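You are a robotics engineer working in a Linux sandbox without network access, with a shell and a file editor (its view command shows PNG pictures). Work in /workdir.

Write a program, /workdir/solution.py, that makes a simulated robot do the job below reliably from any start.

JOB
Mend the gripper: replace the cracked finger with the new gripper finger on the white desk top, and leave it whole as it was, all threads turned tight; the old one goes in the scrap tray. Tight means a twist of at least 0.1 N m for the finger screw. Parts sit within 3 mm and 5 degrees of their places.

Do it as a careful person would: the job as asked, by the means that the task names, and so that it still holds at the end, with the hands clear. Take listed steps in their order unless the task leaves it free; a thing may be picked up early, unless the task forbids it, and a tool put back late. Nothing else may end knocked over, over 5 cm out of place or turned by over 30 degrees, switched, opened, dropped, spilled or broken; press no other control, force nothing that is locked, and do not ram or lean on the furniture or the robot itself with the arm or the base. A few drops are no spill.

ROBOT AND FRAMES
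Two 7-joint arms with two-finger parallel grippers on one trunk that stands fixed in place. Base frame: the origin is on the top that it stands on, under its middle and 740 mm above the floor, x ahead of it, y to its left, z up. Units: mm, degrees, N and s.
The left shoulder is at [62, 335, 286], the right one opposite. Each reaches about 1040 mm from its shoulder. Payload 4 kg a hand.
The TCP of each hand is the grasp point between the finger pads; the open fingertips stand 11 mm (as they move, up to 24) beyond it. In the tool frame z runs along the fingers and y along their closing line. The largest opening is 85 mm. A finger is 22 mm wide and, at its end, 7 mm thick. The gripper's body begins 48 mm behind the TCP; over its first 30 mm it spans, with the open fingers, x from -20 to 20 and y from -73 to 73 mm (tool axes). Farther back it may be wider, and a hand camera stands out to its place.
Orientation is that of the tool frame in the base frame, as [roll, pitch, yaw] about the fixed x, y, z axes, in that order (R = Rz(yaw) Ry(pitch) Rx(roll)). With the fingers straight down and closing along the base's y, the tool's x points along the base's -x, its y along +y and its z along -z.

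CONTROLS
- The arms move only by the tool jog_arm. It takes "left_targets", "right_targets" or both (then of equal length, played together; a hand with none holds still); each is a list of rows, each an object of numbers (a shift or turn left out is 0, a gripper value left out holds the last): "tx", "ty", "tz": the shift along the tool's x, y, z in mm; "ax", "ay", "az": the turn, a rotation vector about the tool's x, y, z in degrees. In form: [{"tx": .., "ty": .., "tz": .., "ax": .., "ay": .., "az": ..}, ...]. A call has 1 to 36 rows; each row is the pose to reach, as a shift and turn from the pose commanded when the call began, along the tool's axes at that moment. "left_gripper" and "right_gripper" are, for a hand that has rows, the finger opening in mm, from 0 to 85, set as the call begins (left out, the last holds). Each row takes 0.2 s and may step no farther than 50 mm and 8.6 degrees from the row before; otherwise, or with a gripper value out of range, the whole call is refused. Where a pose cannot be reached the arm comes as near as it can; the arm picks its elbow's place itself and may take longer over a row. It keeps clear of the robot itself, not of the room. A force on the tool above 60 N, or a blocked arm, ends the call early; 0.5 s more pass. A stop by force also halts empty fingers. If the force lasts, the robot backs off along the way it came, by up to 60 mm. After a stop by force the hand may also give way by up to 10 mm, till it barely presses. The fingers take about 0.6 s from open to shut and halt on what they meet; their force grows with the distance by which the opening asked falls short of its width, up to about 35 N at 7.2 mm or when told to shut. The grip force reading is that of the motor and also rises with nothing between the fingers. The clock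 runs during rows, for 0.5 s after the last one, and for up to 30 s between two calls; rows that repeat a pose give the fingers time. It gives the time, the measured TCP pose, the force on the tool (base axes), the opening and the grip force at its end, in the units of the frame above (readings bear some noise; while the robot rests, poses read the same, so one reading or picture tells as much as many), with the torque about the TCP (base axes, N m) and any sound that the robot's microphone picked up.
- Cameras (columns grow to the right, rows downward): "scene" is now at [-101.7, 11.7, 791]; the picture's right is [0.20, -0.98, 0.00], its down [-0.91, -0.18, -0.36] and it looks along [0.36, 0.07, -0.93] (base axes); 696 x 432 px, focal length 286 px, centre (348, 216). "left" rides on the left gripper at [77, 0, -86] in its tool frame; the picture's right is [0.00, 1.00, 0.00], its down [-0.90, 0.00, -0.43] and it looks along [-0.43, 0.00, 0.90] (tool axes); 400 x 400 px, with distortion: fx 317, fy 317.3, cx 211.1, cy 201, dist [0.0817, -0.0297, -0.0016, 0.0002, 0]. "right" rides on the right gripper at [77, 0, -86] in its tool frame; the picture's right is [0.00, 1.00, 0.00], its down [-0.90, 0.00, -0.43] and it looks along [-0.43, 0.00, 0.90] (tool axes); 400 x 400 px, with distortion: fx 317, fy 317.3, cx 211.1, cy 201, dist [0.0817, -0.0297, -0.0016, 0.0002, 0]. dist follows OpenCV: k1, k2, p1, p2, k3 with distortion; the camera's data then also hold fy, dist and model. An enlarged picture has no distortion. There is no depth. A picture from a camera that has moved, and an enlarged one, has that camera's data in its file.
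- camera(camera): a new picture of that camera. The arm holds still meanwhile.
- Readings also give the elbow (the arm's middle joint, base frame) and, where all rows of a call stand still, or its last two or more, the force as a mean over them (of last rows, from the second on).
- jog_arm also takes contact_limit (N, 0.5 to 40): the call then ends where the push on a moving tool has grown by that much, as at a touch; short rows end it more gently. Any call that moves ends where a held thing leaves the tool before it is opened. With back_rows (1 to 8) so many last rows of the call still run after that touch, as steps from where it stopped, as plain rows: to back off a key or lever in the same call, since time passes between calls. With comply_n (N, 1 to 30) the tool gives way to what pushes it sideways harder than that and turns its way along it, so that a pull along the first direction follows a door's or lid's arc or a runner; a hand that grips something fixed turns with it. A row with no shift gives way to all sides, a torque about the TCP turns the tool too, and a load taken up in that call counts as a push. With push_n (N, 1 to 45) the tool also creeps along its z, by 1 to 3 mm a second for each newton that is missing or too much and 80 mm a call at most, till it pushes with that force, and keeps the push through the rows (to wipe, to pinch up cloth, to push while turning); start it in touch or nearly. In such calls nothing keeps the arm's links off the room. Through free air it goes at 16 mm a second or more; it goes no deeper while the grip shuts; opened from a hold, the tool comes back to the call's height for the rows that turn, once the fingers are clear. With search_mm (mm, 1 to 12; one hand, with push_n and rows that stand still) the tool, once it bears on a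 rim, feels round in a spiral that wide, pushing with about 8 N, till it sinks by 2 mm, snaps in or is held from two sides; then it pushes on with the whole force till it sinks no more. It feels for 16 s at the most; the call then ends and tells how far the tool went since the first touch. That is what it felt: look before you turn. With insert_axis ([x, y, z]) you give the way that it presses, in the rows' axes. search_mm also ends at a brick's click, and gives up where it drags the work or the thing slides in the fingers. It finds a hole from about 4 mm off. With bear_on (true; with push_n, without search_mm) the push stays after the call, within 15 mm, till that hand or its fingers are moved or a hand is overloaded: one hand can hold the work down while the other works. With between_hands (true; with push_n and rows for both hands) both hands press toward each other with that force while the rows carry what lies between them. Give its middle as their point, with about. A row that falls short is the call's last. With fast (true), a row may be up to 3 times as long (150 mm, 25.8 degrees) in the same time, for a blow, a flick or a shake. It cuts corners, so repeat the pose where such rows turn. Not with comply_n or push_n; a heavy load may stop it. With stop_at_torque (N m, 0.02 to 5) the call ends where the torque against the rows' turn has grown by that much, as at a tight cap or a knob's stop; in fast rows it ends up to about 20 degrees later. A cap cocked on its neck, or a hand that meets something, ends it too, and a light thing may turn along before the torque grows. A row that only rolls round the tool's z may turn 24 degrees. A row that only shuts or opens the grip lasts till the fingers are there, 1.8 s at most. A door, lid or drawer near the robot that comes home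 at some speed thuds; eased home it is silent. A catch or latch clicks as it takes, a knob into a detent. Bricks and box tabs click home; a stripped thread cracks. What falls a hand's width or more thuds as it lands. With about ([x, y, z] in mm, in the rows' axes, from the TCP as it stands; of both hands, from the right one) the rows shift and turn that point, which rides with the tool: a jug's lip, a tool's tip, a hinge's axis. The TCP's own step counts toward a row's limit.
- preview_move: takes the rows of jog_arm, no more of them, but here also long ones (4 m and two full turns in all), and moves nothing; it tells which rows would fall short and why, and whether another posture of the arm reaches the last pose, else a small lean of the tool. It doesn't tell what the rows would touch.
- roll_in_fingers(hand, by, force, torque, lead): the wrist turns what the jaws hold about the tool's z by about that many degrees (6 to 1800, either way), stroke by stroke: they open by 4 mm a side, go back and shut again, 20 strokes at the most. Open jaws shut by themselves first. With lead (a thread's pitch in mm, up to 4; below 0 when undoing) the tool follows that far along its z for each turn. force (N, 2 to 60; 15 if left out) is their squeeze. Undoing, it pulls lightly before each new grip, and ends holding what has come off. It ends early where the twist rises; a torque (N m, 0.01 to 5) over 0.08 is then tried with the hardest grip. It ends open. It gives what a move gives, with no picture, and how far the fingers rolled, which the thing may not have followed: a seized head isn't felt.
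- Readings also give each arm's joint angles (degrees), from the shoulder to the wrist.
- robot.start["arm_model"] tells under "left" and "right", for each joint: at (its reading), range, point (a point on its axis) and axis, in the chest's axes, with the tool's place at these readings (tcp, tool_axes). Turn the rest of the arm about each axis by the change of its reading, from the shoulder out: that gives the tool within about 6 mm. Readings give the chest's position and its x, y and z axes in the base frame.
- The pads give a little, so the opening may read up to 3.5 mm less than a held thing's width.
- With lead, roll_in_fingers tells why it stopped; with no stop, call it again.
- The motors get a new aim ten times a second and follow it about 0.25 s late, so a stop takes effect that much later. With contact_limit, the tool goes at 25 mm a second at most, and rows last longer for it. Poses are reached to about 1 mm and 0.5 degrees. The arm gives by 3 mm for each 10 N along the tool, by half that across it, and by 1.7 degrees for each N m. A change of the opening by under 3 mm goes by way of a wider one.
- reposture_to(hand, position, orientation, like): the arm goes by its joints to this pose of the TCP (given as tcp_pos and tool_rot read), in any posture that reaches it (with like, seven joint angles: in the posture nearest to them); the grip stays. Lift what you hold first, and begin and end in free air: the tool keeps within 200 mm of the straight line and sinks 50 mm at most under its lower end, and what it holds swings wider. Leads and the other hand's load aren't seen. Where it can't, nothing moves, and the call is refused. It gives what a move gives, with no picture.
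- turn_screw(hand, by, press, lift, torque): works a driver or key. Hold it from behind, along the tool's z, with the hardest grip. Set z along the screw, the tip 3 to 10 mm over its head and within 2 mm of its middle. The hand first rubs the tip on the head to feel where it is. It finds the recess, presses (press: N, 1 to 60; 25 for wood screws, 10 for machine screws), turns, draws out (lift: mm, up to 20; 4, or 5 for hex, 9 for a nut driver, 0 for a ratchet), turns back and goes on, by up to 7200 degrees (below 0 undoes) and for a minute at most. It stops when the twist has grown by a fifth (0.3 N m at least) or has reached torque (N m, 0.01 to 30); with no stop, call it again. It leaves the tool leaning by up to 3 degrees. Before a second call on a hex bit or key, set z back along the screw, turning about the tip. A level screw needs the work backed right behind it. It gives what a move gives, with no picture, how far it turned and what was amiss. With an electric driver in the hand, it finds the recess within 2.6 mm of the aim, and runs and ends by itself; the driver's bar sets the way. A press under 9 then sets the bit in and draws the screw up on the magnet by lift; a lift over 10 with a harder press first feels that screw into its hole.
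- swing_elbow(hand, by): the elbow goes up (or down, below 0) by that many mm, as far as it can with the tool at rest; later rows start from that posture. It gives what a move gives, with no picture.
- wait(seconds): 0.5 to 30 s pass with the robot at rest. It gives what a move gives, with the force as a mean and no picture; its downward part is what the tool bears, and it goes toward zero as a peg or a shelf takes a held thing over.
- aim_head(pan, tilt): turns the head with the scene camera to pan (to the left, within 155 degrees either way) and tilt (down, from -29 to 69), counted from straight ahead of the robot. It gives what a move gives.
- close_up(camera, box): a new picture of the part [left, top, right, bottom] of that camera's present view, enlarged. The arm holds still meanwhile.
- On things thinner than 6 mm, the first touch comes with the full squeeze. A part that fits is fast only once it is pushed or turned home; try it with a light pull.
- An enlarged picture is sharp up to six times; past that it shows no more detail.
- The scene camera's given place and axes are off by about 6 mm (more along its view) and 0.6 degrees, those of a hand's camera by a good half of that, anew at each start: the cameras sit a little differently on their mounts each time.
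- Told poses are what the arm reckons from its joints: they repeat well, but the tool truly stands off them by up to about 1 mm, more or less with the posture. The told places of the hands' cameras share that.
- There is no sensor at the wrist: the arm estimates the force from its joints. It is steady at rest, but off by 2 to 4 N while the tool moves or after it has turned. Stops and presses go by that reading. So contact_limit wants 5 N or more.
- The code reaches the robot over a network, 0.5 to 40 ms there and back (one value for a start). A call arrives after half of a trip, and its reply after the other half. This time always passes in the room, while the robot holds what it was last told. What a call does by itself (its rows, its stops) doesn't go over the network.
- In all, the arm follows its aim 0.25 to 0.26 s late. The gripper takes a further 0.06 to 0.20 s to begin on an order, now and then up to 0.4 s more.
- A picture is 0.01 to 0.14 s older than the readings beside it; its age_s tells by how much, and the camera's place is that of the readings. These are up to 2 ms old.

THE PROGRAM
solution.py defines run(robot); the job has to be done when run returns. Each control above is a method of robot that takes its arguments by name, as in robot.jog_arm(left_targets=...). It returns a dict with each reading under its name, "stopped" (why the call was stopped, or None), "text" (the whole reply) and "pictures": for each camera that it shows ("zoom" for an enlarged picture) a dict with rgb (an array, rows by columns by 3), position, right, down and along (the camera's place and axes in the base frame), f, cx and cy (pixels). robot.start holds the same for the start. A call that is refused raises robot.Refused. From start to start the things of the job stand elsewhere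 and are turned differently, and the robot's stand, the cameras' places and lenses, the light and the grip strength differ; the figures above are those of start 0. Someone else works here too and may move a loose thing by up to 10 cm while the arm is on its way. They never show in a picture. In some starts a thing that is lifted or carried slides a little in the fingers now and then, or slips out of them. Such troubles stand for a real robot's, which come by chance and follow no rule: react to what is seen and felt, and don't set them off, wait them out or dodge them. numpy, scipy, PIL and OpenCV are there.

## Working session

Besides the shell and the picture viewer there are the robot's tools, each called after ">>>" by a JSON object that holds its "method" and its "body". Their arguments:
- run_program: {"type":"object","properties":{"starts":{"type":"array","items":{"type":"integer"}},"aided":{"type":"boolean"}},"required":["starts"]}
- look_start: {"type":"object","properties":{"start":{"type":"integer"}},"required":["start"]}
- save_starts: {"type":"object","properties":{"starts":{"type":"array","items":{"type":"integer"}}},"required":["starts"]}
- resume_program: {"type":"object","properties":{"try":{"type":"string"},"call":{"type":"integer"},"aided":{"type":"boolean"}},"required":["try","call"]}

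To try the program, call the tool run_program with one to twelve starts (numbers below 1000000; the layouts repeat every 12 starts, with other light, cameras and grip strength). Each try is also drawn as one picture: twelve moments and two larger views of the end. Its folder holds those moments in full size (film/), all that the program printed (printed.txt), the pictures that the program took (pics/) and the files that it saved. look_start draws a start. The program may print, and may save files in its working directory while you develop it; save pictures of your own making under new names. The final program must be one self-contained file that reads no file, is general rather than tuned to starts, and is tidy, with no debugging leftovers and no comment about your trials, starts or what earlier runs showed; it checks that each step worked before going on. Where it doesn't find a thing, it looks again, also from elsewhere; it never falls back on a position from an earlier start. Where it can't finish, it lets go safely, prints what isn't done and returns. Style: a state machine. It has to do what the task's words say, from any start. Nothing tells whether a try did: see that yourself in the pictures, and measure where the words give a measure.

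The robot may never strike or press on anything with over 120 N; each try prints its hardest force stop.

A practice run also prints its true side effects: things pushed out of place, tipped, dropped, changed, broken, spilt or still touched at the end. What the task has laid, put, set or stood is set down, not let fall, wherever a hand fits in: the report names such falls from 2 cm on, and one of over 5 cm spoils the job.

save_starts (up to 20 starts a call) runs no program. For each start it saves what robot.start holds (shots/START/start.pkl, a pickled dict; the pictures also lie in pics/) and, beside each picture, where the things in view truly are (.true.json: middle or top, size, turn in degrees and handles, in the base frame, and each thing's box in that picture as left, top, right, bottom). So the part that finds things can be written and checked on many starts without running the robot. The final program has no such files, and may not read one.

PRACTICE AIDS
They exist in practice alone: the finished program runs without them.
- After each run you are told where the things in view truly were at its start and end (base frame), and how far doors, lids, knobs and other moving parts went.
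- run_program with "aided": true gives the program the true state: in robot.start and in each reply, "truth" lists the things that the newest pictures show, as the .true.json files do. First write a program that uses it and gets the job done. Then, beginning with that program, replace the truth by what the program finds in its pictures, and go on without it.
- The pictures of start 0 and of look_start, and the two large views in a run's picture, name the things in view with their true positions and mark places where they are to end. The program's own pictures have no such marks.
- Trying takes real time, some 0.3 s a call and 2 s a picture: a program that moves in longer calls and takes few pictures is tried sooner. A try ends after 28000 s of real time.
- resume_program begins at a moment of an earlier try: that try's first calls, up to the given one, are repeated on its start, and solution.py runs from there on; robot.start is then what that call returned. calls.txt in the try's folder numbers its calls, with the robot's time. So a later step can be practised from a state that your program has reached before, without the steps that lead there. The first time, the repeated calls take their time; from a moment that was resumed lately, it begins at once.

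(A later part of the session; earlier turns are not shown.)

```bash
cd /workdir; cat src/a_geometry.py src/b_motion.py
```

```text
import functools
import itertools
from collections import Counter, namedtuple

import cv2
import numpy as np
from scipy import ndimage
from scipy.optimize import least_squares, minimize
from scipy.sparse.csgraph import dijkstra
from scipy.spatial.transform import Rotation


class Trouble(Exception):
    """A step did not work; the state machine decides what follows."""


class Refusal(Trouble):
    """The robot refused a call, and nothing moved."""


class Blocked(Trouble):
    """An arm has found no way to its aim and stands in free air."""


class Missing(Trouble):
    """A thing has been looked for everywhere in vain."""


class Slip(Trouble):
    """The held thing has left the fingers."""

    def __init__(self, thing, where):
        super().__init__(f"the {thing} has slipped out of the fingers")
        self.thing, self.where = thing, where


class HandNeeded(Exception):
    """The hand that holds the screwdriver is needed for something else."""


# ---------------------------------------------------------------- geometry
# Poses are 4x4 matrices in the base frame; lengths in mm, angles in degrees.

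def frame(position=(0, 0, 0), rotation=None):
    pose = np.eye(4)
    pose[:3, 3] = position
    if rotation is not None:
        pose[:3, :3] = rotation
    return pose


def shift(x=0.0, y=0.0, z=0.0):
    return frame((x, y, z))


def turn(x=0.0, y=0.0, z=0.0):
    return frame(rotation=Rotation.from_rotvec([x, y, z], degrees=True).as_matrix())


def level(position, yaw):
    """An upright frame whose x axis points to the azimuth yaw."""
    return frame(position) @ turn(z=yaw)


def downward(position, azimuth):
    """A tool pose with the fingers straight down and the camera toward azimuth."""
    return level(position, azimuth) @ turn(x=180)


def raised(pose, by):
    return shift(z=by) @ pose


def inverse(pose):
    return np.linalg.inv(pose)


def apply(pose, points):
    return np.asarray(points, float) @ pose[:3, :3].T + pose[:3, 3]


def difference(start, end):
    """Shift and rotation vector from start to end, in the axes of start."""
    step = inverse(start) @ end
    return step[:3, 3], Rotation.from_matrix(step[:3, :3]).as_rotvec(degrees=True)


def between(start, end, share):
    offset, spin = difference(start, end)
    return start @ frame(offset * share) @ turn(*spin * share)


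def norm(vector):
    return np.linalg.norm(vector, axis=-1)


def unit(vector):
    return vector / np.maximum(norm(vector), 1e-9)[..., None]


def heading(vector):
    return float(np.degrees(np.arctan2(vector[1], vector[0])))


def wrap(angle):
    return (angle + 180) % 360 - 180


def distance(first, second):
    """How far two poses stand apart, a degree counting as a millimetre."""
    offset, spin = difference(first, second)
    return norm(offset) + norm(spin)


def balls_along(start, end, count, radius):
    """Rows of (x, y, z, radius) that stand for a rod."""
    return np.c_[np.linspace(start, end, count), np.full(count, radius)]


def moved_balls(pose, balls):
    return np.c_[apply(pose, balls[:, :3]), balls[:, 3]]


def gap_to_boxes(points, boxes):
    """How far each point stands from the nearest of the (pose, half sizes)."""
    return np.min([norm(np.maximum(np.abs(apply(inverse(pose), points)) - half, 0)) for pose, half in boxes], axis=0)


# ---------------------------------------------------------------- the arms and the room

UPPER_ARM, FOREARM, WRIST_TO_TCP = 421.0, 314.4, 310.0
JOINT_SIGNS = {"left": (-1, 1, 1, 1, 1, 1, 1), "right": (1, 1, -1, 1, -1, 1, -1)}
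SWIVELS = np.radians([0, -10, 10, -22, 22, -36, 36, -52, 52])
FINGERTIP = 24.0            # how far the nearly shut fingertips stand beyond the TCP
LOW_ROOM = 275.0            # below this height, unknown things may stand around the work
SHOULDER_ROOM = 405.0       # the robot itself takes up this much to each side
SIDE_ROOM = 620.0           # a work place leaves about this much room to each side of the work
BUSY = 8.0                  # the cost of freeing a hand, in the measure of the postures' costs
NOTHING = np.zeros((0, 4))
CELL = 5.0                  # of the maps of the ground
GROUND = np.stack(np.meshgrid(np.arange(-400, 900, CELL), np.arange(-800, 800, CELL), [0], indexing="ij"), -1)[:, :, 0]
HAND_BALLS = np.vstack([
    balls_along((0, 0, -310), (0, 0, -190), 4, 46), balls_along((0, 0, -160), (0, 0, -100), 3, 41),
    balls_along((56, -24, -142), (56, 24, -142), 2, 28), [[88, 0, -93, 23], [-34, 0, -98, 25]],
    balls_along((0, -18, -60), (0, 18, -60), 2, 22), balls_along((0, -56, -76), (0, 56, -76), 2, 15)])
BODY = 8 + len(HAND_BALLS)  # so many balls stand for an arm and its hand; those of fingers and load follow
MAST_BALLS = balls_along((0, 0, 113), (-150, 0, 790), 24, 22)
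MAST_BOXES = [(level((0, 0, 25), 0), (48, 48, 25)), (level((0, 0, 72), 0), (34, 34, 23)),
              (level((-6, 0, 105), 0), (84, 26, 10))]


def spin_matrices(axis, angles):
    cos, sin = np.cos(angles), np.sin(angles)
    first, second = (0, 1) if axis == 2 else (2, 0)
    matrices = np.zeros(angles.shape + (3, 3))
    matrices[..., axis, axis] = 1
    matrices[..., first, first] = matrices[..., second, second] = cos
    matrices[..., second, first], matrices[..., first, second] = sin, -sin
    return matrices


def zyz_branches(matrices):
    """Both sets of z-y-z angles of each rotation, stacked on the last axis but one."""
    middle = np.arccos(np.clip(matrices[..., 2, 2], -1, 1))
    first = np.arctan2(matrices[..., 1, 2], matrices[..., 0, 2])
    last = np.arctan2(matrices[..., 2, 1], -matrices[..., 2, 0])
    return np.stack([np.stack([first, middle, last], -1),
                     np.stack([first + np.pi, -middle, last + np.pi], -1)], -2)


class Arm:
    """Shoulder-elbow-wrist model of an arm, close enough to choose postures and paths."""

    def __init__(self, name, start):
        model = start["arm_model"][name]
        self.shoulder = np.array(start["chest position"]) + (*model["point"][0][:2], 0)
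        self.limits = np.array(model["range"], float)
        self.signs = np.array(JOINT_SIGNS[name])
        self.column = balls_along((*self.shoulder[:2], 20), self.shoulder, 8, 52)
        self.upright = balls_along(self.shoulder, self.shoulder + (0, 0, UPPER_ARM), 10, 52)    # when parked

    def postures(self, poses):
        """Joint angles [pose, option, 7] for each elbow place and branch of the shoulder; NaN out of reach."""
        rotations = poses[:, None, :3, :3]
        line = poses[:, None, :3, 3] - WRIST_TO_TCP * rotations[..., 2] - self.shoulder
        length, along = norm(line)[..., None], unit(line)
        ahead = (UPPER_ARM ** 2 - FOREARM ** 2 + length ** 2) / (2 * length)
        radius = np.sqrt(np.maximum(UPPER_ARM ** 2 - ahead ** 2, 1.0))
        up = unit((0, 0, 1) - along * along[..., 2:])
        aside = np.cos(SWIVELS)[:, None] * up + np.sin(SWIVELS)[:, None] * np.cross(along, up)
        elbow = ahead * along + radius * aside
        upper, fore = unit(elbow), unit(line - elbow)
        hinge = unit(np.cross(upper, fore))
        at_elbow = np.stack([np.cross(hinge, upper), hinge, upper], -1)
        bend = np.arccos(np.clip((upper * fore).sum(-1), -1, 1))
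        at_wrist = at_elbow @ spin_matrices(1, bend)
        joints = np.empty(bend.shape + (2, 7))
        joints[..., :3] = zyz_branches(at_elbow)
        joints[..., 3] = bend[..., None]
        joints[..., 4:] = zyz_branches(at_wrist.swapaxes(-1, -2) @ (rotations * (-1, -1, 1)))[..., :1, :]
        joints = wrap(np.degrees(joints) * self.signs).reshape(len(poses), -1, 7)
        joints[np.abs(ahead[:, 0, 0]) >= UPPER_ARM] = np.nan
        return joints

    def skeleton(self, joints):
        """Elbow, wrist, TCP and tool axes at these joint angles."""
        angles = np.radians(joints * self.signs)
        chain = list(itertools.accumulate(
            (spin_matrices(2 - i % 2, angles[..., i]) for i in range(7)), np.matmul))
        elbow = self.shoulder + UPPER_ARM * chain[2][..., 2]
        wrist = elbow + FOREARM * chain[4][..., 2]
        return elbow, wrist, wrist + WRIST_TO_TCP * chain[6][..., 2], chain[6] * (-1, -1, 1)

    def balls(self, joints, tool_balls):
        """Centres [..., n, 3] and radii of the balls that stand for the moving arm and its tool."""
        elbow, wrist, tcp, axes = self.skeleton(joints)
        links = [self.shoulder + (elbow - self.shoulder) * s for s in (0.45, 0.65, 0.85, 1)]
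        links += [elbow + (wrist - elbow) * s for s in (0.2, 0.4, 0.6, 0.8)]
        tool = tcp[..., None, :] + tool_balls[:, :3] @ axes.swapaxes(-1, -2)
        return np.concatenate([np.stack(links, -2), tool], -2), np.r_[[50] * 8, tool_balls[:, 3]]

    def strain(self, joints):
        """A cost that grows toward the ends of the joints' ranges and toward a straight elbow or wrist."""
        share = (joints - self.limits.mean(1)) / (np.diff(self.limits)[:, 0] / 2)
        within = ((joints > self.limits[:, 0] + 4) & (joints < self.limits[:, 1] - 4)).all(-1)
        straight = (np.maximum(35 - joints[..., [3, 5]], 0) / 12) ** 2
        return np.where(within, 3 * (share ** 10).sum(-1) + (0.5 * share[..., [2, 4]] ** 2 + straight).sum(-1), np.inf)


def look_up(ground_map, points):
    """The values of a map of the ground under these points."""
    cells = (np.asarray(points)[..., None, :2] - GROUND[0, 0, :2]) / CELL
    return ndimage.map_coordinates(ground_map, np.moveaxis(cells, -1, 0), order=1, mode="nearest")[..., 0]


class Room:
    """What the arms must keep off: the desk, the mast, the known things and all unknown ground."""

    def __init__(self):
        self.things = {}                                # name -> list of (pose, half sizes)
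        self.middle = None                              # of the work
        self.remote = np.full(GROUND.shape[:2], 1e4)    # map of how far it is to the ground that the work takes up
        self.bare = np.zeros(GROUND.shape[:2])          # map of how far around the desk has been seen bare

    @property
    def sides(self):
        """Beyond these, a wall may stand."""
        right, left = (0, 0) if self.middle is None else (self.middle[1] - SIDE_ROOM, self.middle[1] + SIDE_ROOM)
        return min(right, -SHOULDER_ROOM), max(left, SHOULDER_ROOM)

    def claim(self, things, margin=0.0):
        """Counts the ground within the outline of these things, less a margin, as taken up by the work."""
        corners = np.vstack([apply(pose, np.array(list(itertools.product((-1, 1), repeat=3))) * half)
                             for thing in things for pose, half in self.things[thing]])
        normals = np.array([turn(z=angle)[:3, 0] for angle in range(0, 360, 15)]).T
        self.remote = np.minimum(self.remote, (GROUND @ normals - (corners @ normals).max(0)).max(-1) + margin)

    def knows(self, point):
        """Whether the point lies among the work or on bare desk, and so not on some other thing."""
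        around = point + np.array([turn(z=angle)[:3, 0] * reach for angle in range(0, 360, 30) for reach in (20, 40, 60)])
        return look_up(self.remote, point) < 40 or look_up(self.bare, around).max() > 45

    def boxes(self, but=()):
        return MAST_BOXES + [box for name, boxes in self.things.items() if name not in but for box in boxes]

    def clearance(self, centres, radii, balls, near=()):
        """The least gap between each set of balls and the room; fingers and load may touch the near things."""
        height = centres[..., 2]
        gap = np.max([height - LOW_ROOM, 0.9 * (95 + 0.45 * height - look_up(self.remote, centres)),
                      look_up(self.bare, centres) - 8], axis=0)
        gap[..., :BODY] = np.minimum(gap, height)[..., :BODY]
        gap = np.minimum(gap, np.minimum(centres[..., 1] - self.sides[0], self.sides[1] - centres[..., 1]))
        gap = np.minimum(gap, gap_to_boxes(centres, self.boxes(but=near)))
        if near:
            gap[..., :BODY] = np.minimum(gap[..., :BODY], gap_to_boxes(centres[..., :BODY, :], self.boxes()))
        squares = (centres ** 2).sum(-1)[..., None] - 2 * centres @ balls[:, :3].T + (balls[:, :3] ** 2).sum(-1)
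        gap = np.minimum(gap, (np.sqrt(np.maximum(squares, 0)) - balls[:, 3]).min(-1))
        return (gap - radii).min(-1)


class Link:
    """The robot's controls, with the newest readings."""

    def __init__(self, robot):
        self.robot = robot
        self.readings = dict(robot.start)

    def call(self, control, **arguments):
        try:
            reply = getattr(self.robot, control)(**arguments)
        except self.robot.Refused as refusal:
            raise Refusal(f"{control} was refused: {refusal}") from None
        self.readings.update(reply)
        return reply


class Hand:
    """One arm with its gripper: straight moves, touches and checked travel."""

    def __init__(self, name, link, room):
        self.name, self.link, self.room = name, link, room
        self.arm = Arm(name, link.robot.start)
        side = np.sign(self.arm.shoulder[1])
        self.parkings = [level((*self.arm.shoulder[:2], 430), side * outward) @ downward((reach, 0, 0), 0)
                         for outward, reach in ((-7, 320), (0, 240), (30, 260), (30, 190), (60, 250), (60, 190), (90, 240))]
        self.home = self.parkings[0]
        self.other = None
        self.held, self.grasp = None, None          # the held part's name, and how it is held
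        self.stopover = None                        # where it is to be put down on its way, if anywhere
        self.aim = self.pose                        # the pose last commanded
        self.shunned = []                           # poses that could not be reached, or showed nothing

    def reading(self, what):
        return np.array(self.link.readings[f"{self.name}_{what}"], float)

    @property
    def pose(self):
        axes = Rotation.from_euler("xyz", self.reading("tool_rot"), degrees=True).as_matrix()
        return frame(self.reading("tcp_pos"), axes)

    @property
    def opening(self):
        return float(self.reading("opening"))

    @property
    def joints(self):
        return self.reading("joint angles")

    @property
    def load(self):
        return load_of(self.held, self.grasp) if self.held else NOTHING

    @property
    def busy(self):
        """What it costs to free this hand for other work."""
        return BUSY if self.held else 0.0

    # planning

    def tool_balls(self, opening=None, load=None):
        half = (self.opening if opening is None else opening) / 2
        finger = [(x, half + 3, z, 5.5) for x in (-6, 6) for z in (16, 0)]
        finger += [(0, half + 18, -26, 14), (0, half / 2 + 37, -52, 14)]
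        fingers = [(x, side * y, z, radius) for side in (-1, 1) for x, y, z, radius in finger]
        return np.vstack([HAND_BALLS, fingers, self.load if load is None else load])

    def body(self, joints=None, opening=None, load=None):
        """The balls of the arm and its tool in one or more postures."""
        centres, radii = self.arm.balls(self.joints if joints is None else joints, self.tool_balls(opening, load))
        return np.c_[centres.reshape(-1, 3), np.resize(radii, centres.size // 3)]

    def clearance(self, joints, tool_balls, others, near=()):
        """Gap to the room and to the other arm's balls; to the own column for all but the upper arm."""
        centres, radii = self.arm.balls(joints, tool_balls)
        balls = np.vstack([MAST_BALLS, self.other.arm.column, others])
        own = norm(centres[..., 8:, None, :] - self.arm.column[:, :3]) - self.arm.column[:, 3]
        return np.minimum(self.room.clearance(centres, radii, balls, near), (own.min(-1) - radii[8:]).min(-1))

    def elbow_room(self, joints):
        """The gap between the arm's two long links and all else."""
        centres, radii = self.arm.balls(joints, HAND_BALLS)
        return self.room.clearance(centres[:8], radii[:8], np.vstack([MAST_BALLS, self.other.arm.column, self.other.body()]))

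    def plan(self, poses, opening=None, load=None, near=(), others=None):
        """Cost and joint angles of the best posture for all these poses, with the other arm parked."""
        joints = self.arm.postures(np.array(poses))
        cost = self.arm.strain(joints).max(0) + np.repeat(SWIVELS ** 2 * 2, 2)
        cost[(np.abs(np.diff(joints, axis=0)) > 150).any((0, 2))] = np.inf
        usable = np.isfinite(cost)
        if usable.any():
            others = self.other.arm.upright if others is None else others
            gap = self.clearance(joints[:, usable], self.tool_balls(opening, load), others, near).min(0)
            cost[usable] += np.where(gap > 2, (np.maximum(30 - gap, 0) / 14) ** 2, np.inf)
        best = int(np.argmin(cost))
        return cost[best] + 4 * sum(distance(poses[0], pose) < 35 for pose in self.shunned), joints[:, best]

    # straight moves

    def check_loads(self):
        for hand in (self, self.other):
            if hand.held and hand.opening < 3:
                thing, hand.held = hand.held, None
                raise Slip(thing, hand.pose[:3, 3])

    def play(self, poses, grip=None, **options):
        """Passes through the poses, a row each; returns why it stopped, or None."""
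        for first in range(0, len(poses), 36):
            part = poses[first:first + 36]
            rows = [dict(zip(("tx", "ty", "tz", "ax", "ay", "az"), map(float, np.r_[difference(self.aim, pose)])))
                    for pose in part]
            if grip is not None:
                options[f"{self.name}_gripper"] = float(grip)
            reply = self.link.call("jog_arm", **{f"{self.name}_targets": rows}, **options)
            short = "out of reach" in reply["text"]
            self.aim = self.pose if reply["stopped"] or short else part[-1]
            self.check_loads()
            if short:
                raise Trouble(f"the {self.name} hand fell short of its aim")
            if reply["stopped"]:
                return reply["stopped"]
        return None

    def line(self, target, step=45.0):
        offset, spin = difference(self.aim, target)
        count = max(1, int(np.ceil(max(norm(offset) / step, norm(spin) / 8.3))))
        return [between(self.aim, target, (i + 1) / count) for i in range(count)]

    def move(self, target, grip=None, step=45.0, **options):
        """A straight move through free air."""
        stopped = self.play(self.line(target, step), grip, **options)
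        if stopped:
            raise Trouble(f"the {self.name} hand was stopped: {stopped}")

    def touch(self, target, force, step=3.0):
        """Moves slowly toward the target; tells whether something was met on the way."""
        return self.play(self.line(target, step), contact_limit=force) is not None

    def press(self, target, limit=14.0):
        """Leans toward a target just inside a surface; returns by how much the hand stays short of it."""
        way = unit(target[:3, 3] - self.aim[:3, 3])
        self.touch(target, limit)
        return float((target[:3, 3] - self.pose[:3, 3]) @ way)

    def feel(self, target, step=2.0):
        """Moves slowly toward the target until the hand bears on something; tells whether it does."""
        ahead = frame(2.5 * unit(target[:3, 3] - self.aim[:3, 3]))
        while self.touch(target, 3 * step, step):
            if self.press(ahead @ self.pose) > 1.4:
                return True
            if (target[:3, 3] - self.aim[:3, 3]) @ ahead[:3, 3] <= 0:
                break
        return False

    def take(self, thing, grasp, stopover=None):
        """Shuts the fingers on a part, and checks its width."""
        self.play([self.aim], 0)
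        found = self.opening
        if abs(found - grasp.width) > 2 + 0.17 * grasp.width:
            self.release(max(grasp.opening, min(found + 10, 85)))
            raise Trouble(f"the {self.name} hand shut to {found:.0f} mm and has not got the {thing}")
        self.held, self.grasp, self.stopover = thing, grasp, stopover

    def release(self, opening=None):
        self.held = None
        self.play([self.aim], opening or self.grasp.opening)

    def lift(self):
        self.move(raised(self.aim, 16), step=8)
        self.move(raised(self.aim, 64), step=22)

    def set_down(self, at):
        """Lowers the held part to about this pose of the tool until it bears, and lets it go."""
        self.move(raised(at, 15), step=25)
        self.feel(raised(at, -8))
        self.move(raised(self.pose, -0.5))
        self.release()

    def back_off(self):
        """Gets clear of whatever the hand has been working at."""
        self.aim = self.pose
        if not self.held and self.opening < 3:
            self.release(20)
        target = raised(self.aim, 50) if self.held else self.aim @ shift(z=-80)
        hemmed_in = self.clearance(self.joints, self.tool_balls(), self.other.body()) < 15
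        if hemmed_in and np.nanmin(self.arm.strain(self.arm.postures(target[None]))) < 10:
            self.move(target, step=20)

    # travel by the joints

    def reposture(self, target, joints):
        """One leg by the joints; tells whether the robot agreed to it."""
        angles = Rotation.from_matrix(target[:3, :3]).as_euler("xyz", degrees=True)
        try:
            reply = self.link.call("reposture_to", hand=self.name, position=target[:3, 3].tolist(),
                                   orientation=angles.tolist(), like=joints.tolist())
        except Refusal:
            return False
        self.aim = self.pose if reply["stopped"] else target
        self.check_loads()
        if reply["stopped"]:
            raise Trouble(f"the {self.name} hand was stopped: {reply['stopped']}")
        return True

    def leg_cost(self, start, end, others):
        """The cost of going straight by the joints between two postures; infinite if unsafe."""
        path = np.linspace(start, end, 21)
        tcp = self.arm.skeleton(path)[2]
        if norm(tcp - np.linspace(tcp[0], tcp[-1], 21)).max() > 170 or tcp[:, 2].min() < tcp[[0, -1], 2].min() - 35:
            return np.inf
        gaps = self.clearance(path, self.tool_balls(), others)
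        wanted = np.minimum(np.minimum(gaps[0] - 3 + 0.15 * norm(tcp - tcp[0]),
                                       gaps[-1] - 3 + 0.15 * norm(tcp - tcp[-1])), 35)
        lack = np.maximum(wanted - gaps, 0).max()
        return np.inf if lack > 20 else 25 + np.abs(end - start).max() + lack ** 2

    def waypoints(self, start, goal, others):
        """Clear poses above the way between two postures, each with a posture to match."""
        wishes = [(self.home, start), (self.home, goal)]
        for share in (0, 0.5, 1):
            like = start + share * (goal - start)
            pose = frame(*self.arm.skeleton(like)[2:])
            inward = (*unit(self.home[:2, 3] - pose[:2, 3]), 0)
            wishes += [(frame(np.multiply(inward, across) + (0, 0, up)) @ pose, like)
                       for across, up in ((0, 80), (0, 170), (90, 120), (150, 260))]
        for pose, like in wishes:
            options = self.arm.postures(pose[None])[0]
            cost = self.arm.strain(options) + np.nan_to_num(norm(options - like)) / 30
            best = options[np.argmin(cost)]
            if np.isfinite(cost.min()) and self.clearance(best, self.tool_balls(), others) > 25:
                yield pose, best

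    def travel(self, target, joints):
        """Goes by the joints to a pose in free air, by way of higher poses where need be."""
        others = self.other.body()
        stops = [(self.pose, self.joints), (target, joints)] + list(self.waypoints(self.joints, joints, others))
        costs = np.zeros((len(stops), len(stops)))
        for i, k in itertools.combinations(range(len(stops)), 2):
            costs[i, k] = costs[k, i] = self.leg_cost(stops[i][1], stops[k][1], others)
        here = refusals = 0
        while here != 1:
            following = dijkstra(costs, indices=1, return_predecessors=True)[1][here]
            if following < 0 or refusals > 3:
                self.shunned.append(target)
                raise Blocked(f"no clear way for the {self.name} arm")
            if self.reposture(*stops[following]):
                here = following
            else:
                costs[here, following] = costs[following, here] = np.inf
                refusals += following == 1

    def gap_to(self, balls, joints=None):
        own = self.body(joints)
        return (norm(own[:, None, :3] - balls[:, :3]) - own[:, None, 3] - balls[:, 3]).min()

    def park(self, away_from):
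        """Goes to the parking place that keeps best out of the way of these balls.

        A hand that holds something stays over the desk, abreast of the work, and moves no more than it must."""
        def cost(option):
            pose, (effort, (joints,)) = option
            if not np.isfinite(effort):
                return np.inf
            if self.held:
                effort += ((pose[0, 3] - self.room.middle[0]) / 90) ** 2 + 5 * (distance(self.pose, pose) > 10)
            return effort + (max(150 - self.gap_to(away_from, joints), 0) / 35) ** 2 + norm(joints - self.joints) / 200

        poses = [raised(pose, 40 if self.held else 0) for pose in self.parkings]
        best = min(((pose, self.plan([pose], others=NOTHING)) for pose in poses), key=cost)
        if not np.isfinite(cost(best)):
            raise Blocked(f"no place to park the {self.name} arm")
        pose, (_, (joints,)) = best
        if distance(self.pose, pose) > 10:
            self.travel(pose, joints)

    def go(self, target, postures):
        """Travels to the first of the planned postures, once the other arm is out of the way of them all."""
        self.other.park(self.body(np.vstack([postures, np.linspace(self.joints, postures[0], 4)[1:]])))
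        self.travel(target, postures[0])
```

```bash
cd /workdir; cat src/c_vision.py
```

```text
# ---------------------------------------------------------------- pictures

def camera_pose(picture):
    axes = np.column_stack([picture[name] for name in ("right", "down", "along")])
    return frame(picture["position"], Rotation.from_matrix(axes).as_matrix())


def smoothed(mask, operation, width):
    kernel = cv2.getStructuringElement(cv2.MORPH_ELLIPSE, (int(width) | 1,) * 2)
    return cv2.morphologyEx(mask.astype(np.uint8), operation, kernel) > 0


class View:
    """An enlarged picture with its pinhole camera and its white-balanced colours."""

    def __init__(self, picture, correction, white):
        self.told = camera_pose(picture)
        self.pose = self.told @ correction
        self.focal, self.centre = picture["f"], np.array([picture["cx"], picture["cy"]]) - 0.5
        self.rgb = (cv2.GaussianBlur(picture["rgb"].astype(np.float32), (0, 0), 1.0) + 4) / white
        red, green, blue = np.moveaxis(np.log(self.rgb), -1, 0)
        self.redness, self.yellowness = red - green, green - blue
        grey = (np.abs(self.redness) < 0.12) & (np.abs(self.yellowness) < 0.15)
        self.rgb /= np.percentile(self.rgb[grey, 1] if grey.mean() > 0.1 else self.rgb.max(-1), 75)
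        self.light, self.excess = self.rgb.max(-1), self.rgb[..., 0] - self.rgb[..., 2]

    def mask(self, colour):
        (least_red, most_red), (least_yellow, most_yellow) = COLOURS[colour]
        mask = ((self.redness > least_red) & (self.redness < most_red) & (self.light > 0.2)
                & (self.yellowness > least_yellow) & (self.yellowness < most_yellow))
        return smoothed(mask, cv2.MORPH_OPEN, 3)

    def pixels(self, points):
        local = (np.asarray(points) - self.pose[:3, 3]) @ self.pose[:3, :3]
        return self.centre + self.focal * local[..., :2] / np.maximum(local[..., 2:], 1.0)

    def ray(self, pixel):
        return self.pose[:3, :3] @ np.r_[(np.asarray(pixel) - self.centre) / self.focal, 1]

    def ground(self, pixel, height):
        """The point at this height that shows at the pixel."""
        ray = self.ray(pixel)
        return self.pose[:3, 3] + ray * (height - self.pose[2, 3]) / min(ray[2], -0.05)

    def pixel_size(self, point):
        return abs((point - self.pose[:3, 3]) @ self.pose[:3, 2]) / self.focal

    def sample(self, image, points):
        """The image's values where these points show."""
        columns, rows = np.moveaxis(self.pixels(points), -1, 0)
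        return ndimage.map_coordinates(image.astype(np.float32), (rows, columns), order=1, mode="nearest")

    def blobs(self, mask, height, least, most, span=0.0, whole=True):
        """(pixels, middle) of each patch of the mask whose area in mm2 lies in the range.

        Two patches within span of each other with something dark between them also count as one."""
        labels = ndimage.label(ndimage.binary_fill_holes(mask))[0]

        def within(patches, smallest):
            blobs = [(pixels, self.ground(pixels.mean(0), height)) for pixels in patches]
            return [(pixels, middle) for pixels, middle in blobs if smallest < len(pixels) * self.pixel_size(middle) ** 2 < most]

        if whole:
            labels[np.isin(labels, np.r_[labels[[0, -1]].ravel(), labels[:, [0, -1]].ravel()])] = 0
        pieces = within([np.c_[where[::-1]] for where in ndimage.value_indices(labels, ignore_value=0).values()], least / 6)
        pairs = [np.vstack([one, other]) for (one, here), (other, there) in itertools.combinations(pieces, 2)
                 if norm(here - there) < span and self.sample(self.light, np.linspace(here, there, 20)).min() < 0.38]
        return within([pixels for pixels, _ in pieces] + pairs, least)


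class Eye:
    """A camera, with the correction of its told place once that is known."""

    def __init__(self, name, link, carrier=np.eye(4)):
        picture = link.robot.start["pictures"][name]
        self.name, self.link = name, link
        self.size = np.array(picture["rgb"].shape[1::-1])
        self.focal, self.centre = picture["f"], np.array([picture["cx"], picture["cy"]])
        self.mount = inverse(carrier) @ camera_pose(picture)
        self.correction = np.eye(4)
        self.whites = []            # the colour of the desk in each wide view so far

    def view(self, picture):
        return View(picture, self.correction, np.median(self.whites, axis=0))

    def picture(self, low, high):
        box = [int(round(value)) for value in (*low, *high)]
        return self.link.call("close_up", camera=self.name, box=box)["pictures"]["zoom"]

    def wide(self):
        picture = self.picture((0, 0), self.size)
        rgb = picture["rgb"].reshape(-1, 3).astype(np.float32) + 4
        bright = rgb[rgb[:, 1] >= np.percentile(rgb[:, 1], 70)]
        self.whites.append(np.median(bright / bright[:, 1:2], axis=0))
        return self.view(picture)

    def close(self, carrier, point, half):
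        """A view of what lies within so many mm of the point."""
        local = apply(inverse(carrier @ self.mount @ self.correction), point)
        radius = np.clip(self.focal * half / max(local[2], 1), self.size.min() / 12, self.size.min() / 2)
        middle = np.clip(self.centre + self.focal * local[:2] / max(local[2], 1), radius, self.size - radius)
        return self.view(self.picture(middle - radius, middle + radius))

    def panorama(self, corners):
        """One sharp view, pieced together from four, of the ground that these corners span."""
        pixels = np.clip(self.wide().pixels(corners), 0, self.size)
        tile = self.size * min((np.ptp(pixels, axis=0) / self.size).max(), 1) / 2
        middle = np.clip((pixels.min(0) + pixels.max(0)) / 2, tile, self.size - tile)
        tiles = [self.picture(np.maximum(low - 2, 0), np.minimum(low + tile + 2, self.size))
                 for low in middle - tile * np.array([(0, 0), (0, 1), (1, 0), (1, 1)])]
        centre = np.max([(tile["cx"], tile["cy"]) for tile in tiles], 0)
        canvas = np.zeros((*self.size[::-1] * 2, 3), np.uint8)
        for tile in tiles:
            scale = tiles[0]["f"] / tile["f"]
            placing = np.c_[np.eye(2) * scale, centre - scale * np.array([tile["cx"], tile["cy"]])]
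            cv2.warpAffine(tile["rgb"], placing, canvas.shape[1::-1], canvas, cv2.INTER_NEAREST, cv2.BORDER_TRANSPARENT)
        return self.view(dict(tiles[0], rgb=canvas, cx=centre[0], cy=centre[1]))


# ---------------------------------------------------------------- the things and how they are found
# A finger's frame lies under the middle of its foot; x points away from its upright.
# A screw's lies under its head, z toward the head. The screwdriver's lies at its rear end, x toward the tip.

def prism(profile, width):
    return np.array([(x, y, z) for x, z in profile for y in (-width / 2, width / 2)], float)


def rod(profile):
    return np.array([apply(turn(z=angle), (radius, 0, z)) for radius, z in profile for angle in range(0, 360, 30)])


def resting(solids, rotation):
    """The frame of solids that lie so turned on a level, with their middle above the origin."""
    corners = apply(rotation, np.vstack(solids))
    return shift(*-corners[:, :2].mean(0), -corners[:, 2].min()) @ rotation


COLOURS = {"orange": ((0.38, 1.2), (0.28, 2.0)), "tan": ((0.14, 0.42), (0.11, 0.6)),
           "red": ((0.5, 2.5), (-0.3, 0.3)), "green": ((-1.5, -0.18), (0.15, 1.2)),
           "pale": ((-0.1, 0.1), (-0.13, 0.13))}
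FINGER = [prism([(-32, 0), (32, 0), (32, 8), (-32, 8)], 24),
          prism([(-29, 8), (-15, 8), (-23, 70), (-29, 70)], 24)]
PAD = prism([(-31.6, 39), (-29, 39), (-29, 70), (-31.6, 70)], 23)      # black, on the upright's front
FINGER_RESTS = [resting(FINGER, rotation) for rotation in
                (turn(), turn(x=90), turn(x=-90), turn(y=-90), turn(y=131.5))]
FOOT = 8.0                      # thickness of a finger's foot
HOLES = np.array([(20, 0, FOOT), (-2, 0, FOOT)], float)     # the outer and the inner one
POCKET_FLOOR = 74.0
OTHER_FINGER = shift(x=-98) @ turn(z=180)
TRAY = [prism([(-68, 0), (68, 0), (70, 28), (-70, 28)], 109)]
TRAY_FLOOR = 4.0
HOLE_WIDTH, HEAD_WIDTH = 7.4, 10.5
HEAD_RIM = 3.0                  # height of the visible rim of a screw's head over its underside
SHANK = 13.0                    # length of a screw under its head
SCREW = [rod([(5.25, 0), (5.25, HEAD_RIM), (4.2, 4)]), rod([(3, 0), (3, 1 - SHANK), (2.2, -SHANK)])]
SCREW_TILT = 77.0               # of a lying screw
SCREW_RESTS = [shift(z=5.1) @ turn(y=-SCREW_TILT), shift(z=4) @ turn(y=180)]
HANDLE = [(apply(turn(y=90), rod(profile)), green) for profile, green in (
    ([(9, 0), (14.5, 4), (16.2, 12), (16.2, 24)], True), ([(16.2, 24), (16.2, 60), (12.3, 85)], False),
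    ([(12.3, 85), (12.8, 96), (11, 104), (6, 107)], True))]
DRIVER_DIP = 3.0                # a lying screwdriver points so far down
CAP, NECK, DRIVER_LENGTH = 12.0, 90.0, 204.0    # from the screwdriver's rear end to its green parts and to its tip


class Canvas:
    """A coarse copy of some pixels of a view, against which solids are drawn."""

    def __init__(self, view, pixels, margin):
        size = np.ptp(pixels, axis=0) + 1
        self.view, self.scale, self.corner = view, min(1.0, 70 / size.max()), pixels.min(0) - margin
        seen = np.zeros(size[::-1] + 2 * margin, np.float32)
        seen[tuple((pixels - self.corner).T[::-1])] = 1
        seen = cv2.resize(seen, None, fx=self.scale, fy=self.scale, interpolation=cv2.INTER_AREA)
        self.seen = cv2.GaussianBlur(seen, (0, 0), 1.0)
        columns, rows = (self.corner[axis] + (np.arange(seen.shape[1 - axis]) + 0.5) / self.scale for axis in (0, 1))
        self.pictured = np.outer((rows > 0) & (rows < view.light.shape[0]), (columns > 0) & (columns < view.light.shape[1]))

    def draw(self, pose, parts):
        """Parts are (corners, whether they have the colour), the hindmost first."""
        canvas = np.zeros(self.seen.shape, np.uint8)
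        for corners, coloured in parts:
            outline = (self.view.pixels(apply(pose, corners)) - self.corner + 0.5) * self.scale - 0.5
            cv2.fillConvexPoly(canvas, cv2.convexHull(np.int32(outline * 16)), 255 * coloured, cv2.LINE_AA, 4)
        return cv2.GaussianBlur(canvas.astype(np.float32) / 255 * self.pictured, (0, 0), 1.0)

    def overlap(self, drawing):
        return 2 * (drawing * self.seen).sum() / ((drawing ** 2).sum() + (self.seen ** 2).sum())

    def middle(self, drawing):
        moments = cv2.moments(drawing)
        return (np.array([moments["m10"], moments["m01"]]) / max(moments["m00"], 1e-6) + 0.5) / self.scale - 0.5 + self.corner


def descend(misfit, guess, steps):
    """(least misfit, its place) near the guess."""
    simplex = guess + np.vstack([np.zeros(len(steps)), np.diag(steps)])
    fit = minimize(misfit, guess, method="Nelder-Mead", options={"initial_simplex": simplex, "xatol": 0.15, "fatol": 1e-4})
    return fit.fun, fit.x


def match(view, blob, solids, rests, height, pad=None, doubt=lambda pose: 0.0):
    """(overlap less doubt, pose) of the placement of the solids on a level that best explains the blob."""
    pixels, middle = blob
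    canvas = Canvas(view, pixels, int(np.ptp(pixels, axis=0).max() * 0.4) + 4)
    found = []
    for rest in rests:
        def placed(place):
            return level((*place[:2], height), place[2]) @ rest

        def drawn(place):
            pose = placed(place)
            padded = pad is not None and (view.pose[:3, 3] - pose[:3, 3]) @ pose[:3, 0] < pad[:, 0].min()
            return canvas.draw(pose, [(corners, True) for corners in solids] + [(pad, False)] * int(padded))

        def misfit(place):
            return 1 - canvas.overlap(drawn(place))

        guesses = [np.r_[(2 * middle - view.ground(canvas.middle(drawn((*middle[:2], yaw))), middle[2]))[:2], yaw]
                   for yaw in range(0, 360, 15)]
        for guess in sorted(guesses, key=misfit)[:3 if rest is rests[0] else 2]:
            lack, place = descend(misfit, guess, (2, 2, 6))
            found.append((1 - lack - doubt(placed(place)) - 0.015 * (rest is not rests[0]), placed(place)))
    return max(found, key=lambda each: each[0])


def find_fingers(view, colour, height=0.0, rests=FINGER_RESTS):
    def lacks_hole(pose):
        """The two legs are much alike in outline; the foot is the one with holes."""
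        sight = unit(apply(inverse(pose), view.pose[:3, 3]) - HOLES[0])
        hole = HOLES[0] * (1, 1, sight[2] > 0)
        upright = cv2.convexHull(np.float32(view.pixels(apply(pose, FINGER[1]))))
        if abs(sight[2]) < 0.4 or sight[2] > 0 <= cv2.pointPolygonTest(upright, tuple(view.pixels(apply(pose, hole))), False):
            return 0.0
        face = view.sample(view.excess, apply(pose, [hole + (x, y, 0) for x in range(-7, 8) for y in range(-7, 8)]))
        dark, light = np.percentile(face, (6, 60))
        return 0.06 * np.clip((dark / max(light, 0.05) - 0.8) / 0.1, 0, 1)

    mask = smoothed(view.mask(colour), cv2.MORPH_CLOSE, 7 if colour == "tan" else 1)
    return [match(view, blob, FINGER, rests, height, PAD, lacks_hole) for blob in view.blobs(mask, height + 18, 500, 4500, 75)]


def find_loose_fingers(view, colour, seat):
    """Fingers on the seat, in the tray or on the desk, but not the gripper's other one."""
    def off_the_gripper(pose):
        middles = [apply(mounted, (-10, 0, 18)) for mounted in (seat, seat @ OTHER_FINGER)]
        return norm(view.ground(view.pixels(apply(pose, (-10, 0, 18))), middles[0][2]) - middles).min() > 40

    def amid_red(pose):
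        middle = apply(pose, (-10, 0, 18))
        around = [apply(level((*middle[:2], 0), yaw), (reach, 0, 0)) for yaw in range(0, 360, 15) for reach in (22, 32)]
        red, bare = view.sample(view.mask("red"), around).mean(), view.sample(view.mask("pale"), around).mean()
        return red > max(bare, 0.15)

    found = [each for each in find_fingers(view, colour, POCKET_FLOOR, FINGER_RESTS[:1]) if distance(each[1], seat) < 30]
    for height in (0.0, TRAY_FLOOR):
        found += [(score, pose) for score, pose in find_fingers(view, colour, height)
                  if off_the_gripper(pose) and amid_red(pose) == (height == TRAY_FLOOR)]
    return found


def find_trays(view):
    return [match(view, blob, TRAY, [turn()], 0.0) for blob in view.blobs(view.mask("red"), 15, 10000, 24000, whole=False)]


def find_mounts(view):
    """Poses of a mounted tan finger that faces an orange one."""
    tan = view.mask("tan")
    found = []
    for overlap, intact in find_fingers(view, "orange", POCKET_FLOOR, FINGER_RESTS[:1]):
        cracked = intact @ OTHER_FINGER
        foot = [(x, y, FOOT) for x in (-10, 6, 9, 12, 28) for y in (-8, -4, 4, 8)]
        found.append((overlap * min(1.0, 0.5 + view.sample(tan, apply(cracked, foot)).mean()), cracked))
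    return found


def find_drivers(view):
    """Lying screwdrivers: a green neck between a dark grip and a shaft."""
    green = view.mask("green")
    handle = green | (view.light < 0.45)
    yaws = np.arange(0, 360, 1.5)
    axes = np.array([(turn(z=yaw) @ turn(y=DRIVER_DIP))[:3, 0] for yaw in yaws])
    found = []
    for _, collar in view.blobs(green, 14, 200, 3000):
        sight = unit(view.pose[:3, 3] - collar)
        sideways = unit(np.cross(axes, sight))

        def mean(image, along, across, which=slice(None)):
            """Means along the axis, for each yaw and each distance from the axis."""
            points = (collar + np.subtract(along, NECK)[:, None, None, None] * axes[which][:, None]
                      + np.array(across)[:, None] * sideways[which][:, None])
            return view.sample(image, points).mean(0)

        behind = np.arange(14, 62, 4)
        fit = mean(handle, behind, np.arange(-15, 16, 2)).mean(1) - mean(handle, behind, (-21, -19, -17, 17, 19, 21)).mean(1)
        best = [np.argmax(fit)]
        yaw = yaws[best][0] + np.average(wrap(yaws - yaws[best]), weights=np.maximum(fit - 0.9 * fit[best], 0) + 1e-12)
        grip = mean(handle & ~green, np.arange(36, 60, 3), (-5, 0, 5), best).mean()
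        cap = min(1.0, mean(green, np.arange(-16, 20, 2), (-8, -4, 4, 8), best).mean() / 0.08)
        cuts = np.array([mean(view.light, [along], np.arange(-10, 10.1, 0.5), best)[0] for along in range(122, 200, 2)])
        streaks = np.abs(cuts - ndimage.median_filter(cuts, (1, 27), mode="nearest"))[:, 10:-10].max(1)
        shaft = min(1.0, (streaks > 0.06).mean() / 0.5)
        lean = axes[best][0] @ sight / sight[2]
        pose = level((*collar[:2], 13), yaw) @ turn(y=DRIVER_DIP) @ shift(x=-NECK + 9 * min(lean, 0))
        if sight[2] > 0.35:
            found.append((grip * (0.8 + 0.2 * cap) * (0.7 + 0.3 * shaft), pose))
    return found


def fit_driver(views):
    """(overlap, pose) of a screwdriver in any attitude, from several views of its handle."""
    greens = {view: [pixels for pixels, _ in view.blobs(view.mask("green"), 60, 20, 4000, whole=False)] for view in views}
    canvases = [Canvas(view, np.vstack(patches), 70) for view, patches in greens.items() if patches]

    def placed(values):
        return level(values[:3], values[3]) @ turn(y=values[4]) @ shift(x=-CAP)

    def misfit(values):
        pose, lacks = placed(values), []
        for canvas in canvases:
            view = canvas.view
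            parts = sorted(HANDLE, key=lambda part: -norm(apply(pose, part[0].mean(0)) - view.pose[:3, 3]))
            lacks.append(1 - canvas.overlap(canvas.draw(pose, parts)))
        lowest = min(values[2] - 15, apply(pose, (DRIVER_LENGTH, 0, 0))[2])
        return np.mean(lacks) + min(max(lowest, 0) / 300, 0.06) + (min(lowest, 0) / 30) ** 2

    guesses = []
    for pair in itertools.combinations(views, 2):
        origins = np.array([view.pose[:3, 3] for view in pair])
        for patches in itertools.product(*(greens[view] for view in pair)):
            rays = unit(np.array([view.ray(pixels.mean(0)) for view, pixels in zip(pair, patches)]))
            ends = origins + rays * np.linalg.lstsq(rays.T * (1, -1), origins[1] - origins[0], rcond=None)[0][:, None]
            if norm(ends[0] - ends[1]) < 12 and 0 < ends[0, 2] < 260 and all(norm(ends[0] - each[:3]) > 12 for each in guesses):
                guesses.append(min((np.r_[ends.mean(0), yaw, dip] for yaw in range(0, 360, 12)
                                    for dip in (-50, -25, 0, 20, 40, 55, 70)), key=misfit))
    fits = [descend(misfit, guess, (4, 4, 6, 8, 8)) for guess in sorted(guesses, key=misfit)[:3]]
    lack, values = min(fits, key=lambda fit: fit[0], default=(1, np.zeros(5)))
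    return 1 - lack, placed(values)


def find_specks(view):
    """Points where something as small as a screw stands out from the desk or from the tray's floor."""
    shades = np.uint8(np.clip(np.log(view.rgb) * 60 + 200, 0, 255))
    ground = cv2.medianBlur(shades, int(32 / view.pixel_size(view.ground(view.centre, 0))) | 1)
    odd = cv2.absdiff(shades, ground).max(-1) / 60
    even = (view.mask("pale") & (view.light > 0.5) | view.mask("red")) & (odd < 0.17)
    around = np.array([turn(z=angle)[:3, 0] * 17 for angle in range(0, 360, 15)])
    specks = [(view.sample(even, middle + around).mean(), middle)
              for _, middle in view.blobs(smoothed(odd > 0.3, cv2.MORPH_CLOSE, 3), 4, 35, 300)]
    return [(0.8 * evenness, frame(middle * (1, 1, 0)) @ SCREW_RESTS[0]) for evenness, middle in specks]


def find_screws(view):
    """Loose screws: in an enlarged view by their glinting facets and threads, else as mere specks."""
    size = view.pixel_size(view.ground(view.centre, 0))
    if size > 0.3:
        return find_specks(view)
    edges = np.max([ndimage.gaussian_gradient_magnitude(np.log(view.rgb[..., colour]), 0.25 / size) for colour in (0, 1)], 0)
    steel = ndimage.binary_fill_holes(smoothed(edges / size > 0.14, cv2.MORPH_CLOSE, 1.6 / size))
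    steel = smoothed(smoothed(steel, cv2.MORPH_OPEN, 2.5 / size), cv2.MORPH_ERODE, 0.6 / size)
    height = TRAY_FLOOR if view.mask("red").mean() > 0.4 else 0.0
    found = [match(view, blob, SCREW, SCREW_RESTS, height) for blob in view.blobs(steel, height + 4, 60, 260)]
    return [(score, pose if pose[2, 2] > 0 else frame(pose[:3, 3], SCREW_RESTS[1][:3, :3])) for score, pose in found]


def find_bare(view):
    """A map of how far around there is nothing but even, pale ground."""
    light, redness, yellowness = (view.sample(image, GROUND) for image in (view.light, view.redness, view.yellowness))
    edges = ndimage.morphological_gradient(np.log(light), size=3)
    pixels = view.pixels(GROUND)
    bare = ((light > 0.5) & (edges < 0.15) & (np.abs(redness) < 0.1) & (np.abs(yellowness) < 0.13)
            & (pixels > 0).all(-1) & (pixels < view.light.shape[::-1]).all(-1))
    return CELL * ndimage.distance_transform_edt(np.pad(bare, 1))[1:-1, 1:-1]


def find_circles(view, pose, middles, diameter, leeway):
    """Screw heads or holes on a finger's foot, looked for about these points of the finger's frame.

    Returns their places in the base frame and how clear each is, from 0 to about 1."""
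    cell, radius = 0.15, diameter / 2
    span = np.arange(-leeway - radius - 3, leeway + radius + 3.01, cell)
    grid = np.stack([*np.meshgrid(span, span, indexing="ij"), np.zeros((len(span),) * 2)], -1)
    tops = np.array([view.sample(view.excess, apply(pose, middle + grid)) for middle in middles])
    tops /= max(np.percentile(tops, 90), 0.1)
    near = np.arange(-int((radius + 2) / cell), int((radius + 2) / cell) + 1) * cell
    outward = np.hypot(*np.meshgrid(near, near)) - radius
    ring = outward * np.exp(-(outward / 0.7) ** 2) / np.maximum(outward + radius, 1)
    edges = np.array([cv2.filter2D(top, -1, ring / ring[ring > 0].sum()) for top in tops])
    together = ndimage.maximum_filter(edges, (1, 13, 13)).mean(0) * (np.abs(grid).max(-1) <= leeway)
    common = grid[np.unravel_index(together.argmax(), together.shape)]
    places, strengths = [], []
    for middle, edge in zip(middles, edges):
        edge = edge * (norm(grid - common) < 2.8)
        weights = np.maximum(edge - 0.93 * edge.max(), 0) + 1e-12
        places.append(middle + np.average(grid.reshape(-1, 3), 0, weights.ravel()))
        strengths.append(edge.max())
    return apply(pose, places), np.array(strengths)


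def shows_steel(view, place):
    """Whether a screw's head at this place hides the colour of the foot, as an empty hole does not."""
    inside, around = (view.sample(view.excess, [place + turn(z=angle)[:3, 0] * reach for angle in range(0, 360, 10) for reach in reaches])
                      for reaches in ((1.7, 2.9, 3.7, 4.4), (7.5,)))
    return inside.mean() < 0.4 * np.percentile(around, 75)


def find_bit(views, size):
    """The pixel where the held screwdriver's black tip ends, from views of it over changing ground.

    size is the width of a pixel at the tip."""
    light = np.max([view.light for view in views], axis=0)
    dark = np.maximum(1 - light / np.median(light), 0)

    def box(width, height, right=0.0, down=0.0):
        mean = ndimage.uniform_filter(dark, (int(height / size), int(width / size)))
        return ndimage.shift(mean, (-down / size, -right / size), order=0, cval=1)

    fit = box(6, 2) - np.max([box(9, 2, down=-5), box(2, 4, right=-5), box(2, 4, right=5)], axis=0)
    row, column = np.unravel_index(fit.argmax(), fit.shape)
    if fit[row, column] < 0.25:
        return None
    corner = np.array([column - int(4.5 / size), row - int(5 / size)])
    black = dark[corner[1]:row + int(1 / size), corner[0]:column + int(4.5 / size)] > 0.55 * box(6, 2)[row, column]
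    columns = np.nonzero(black.sum(0) > 2)[0]
    middle = (columns[0] + columns[-1]) / 2
    if not 5.3 < np.ptp(columns) * size < 7.2:
        return None
    return corner + (middle, black.argmax(0)[columns[np.abs(columns - middle) * size < 2.7]].mean() - 0.5)


def adjust(sightings, guess):
    """The camera's correction and the seat's pose that explain several views of the seat's two screws."""
    def unpack(values):
        return frame(values[:3]) @ turn(*values[3:6]), level((*values[6:8], POCKET_FLOOR), values[8])

    def residuals(values):
        correction, seat = unpack(values)
        heads = apply(seat, HOLES + (0, 0, HEAD_RIM))
        errors = []
        for view, pixels in sightings:
            view.pose = view.told @ correction
            errors.append((view.pixels(heads) - pixels).ravel() * view.pixel_size(heads[0]))
        return np.r_[np.concatenate(errors) / 0.12, values[:6] / (2, 2, 5, 0.35, 0.35, 0.35)]

    fit = least_squares(residuals, np.r_[np.zeros(6), guess[:2, 3], heading(guess[:3, 0])])
    residuals(fit.x)
    return (*unpack(fit.x), 0.12 * np.abs(fit.fun[:-6]).max())
```

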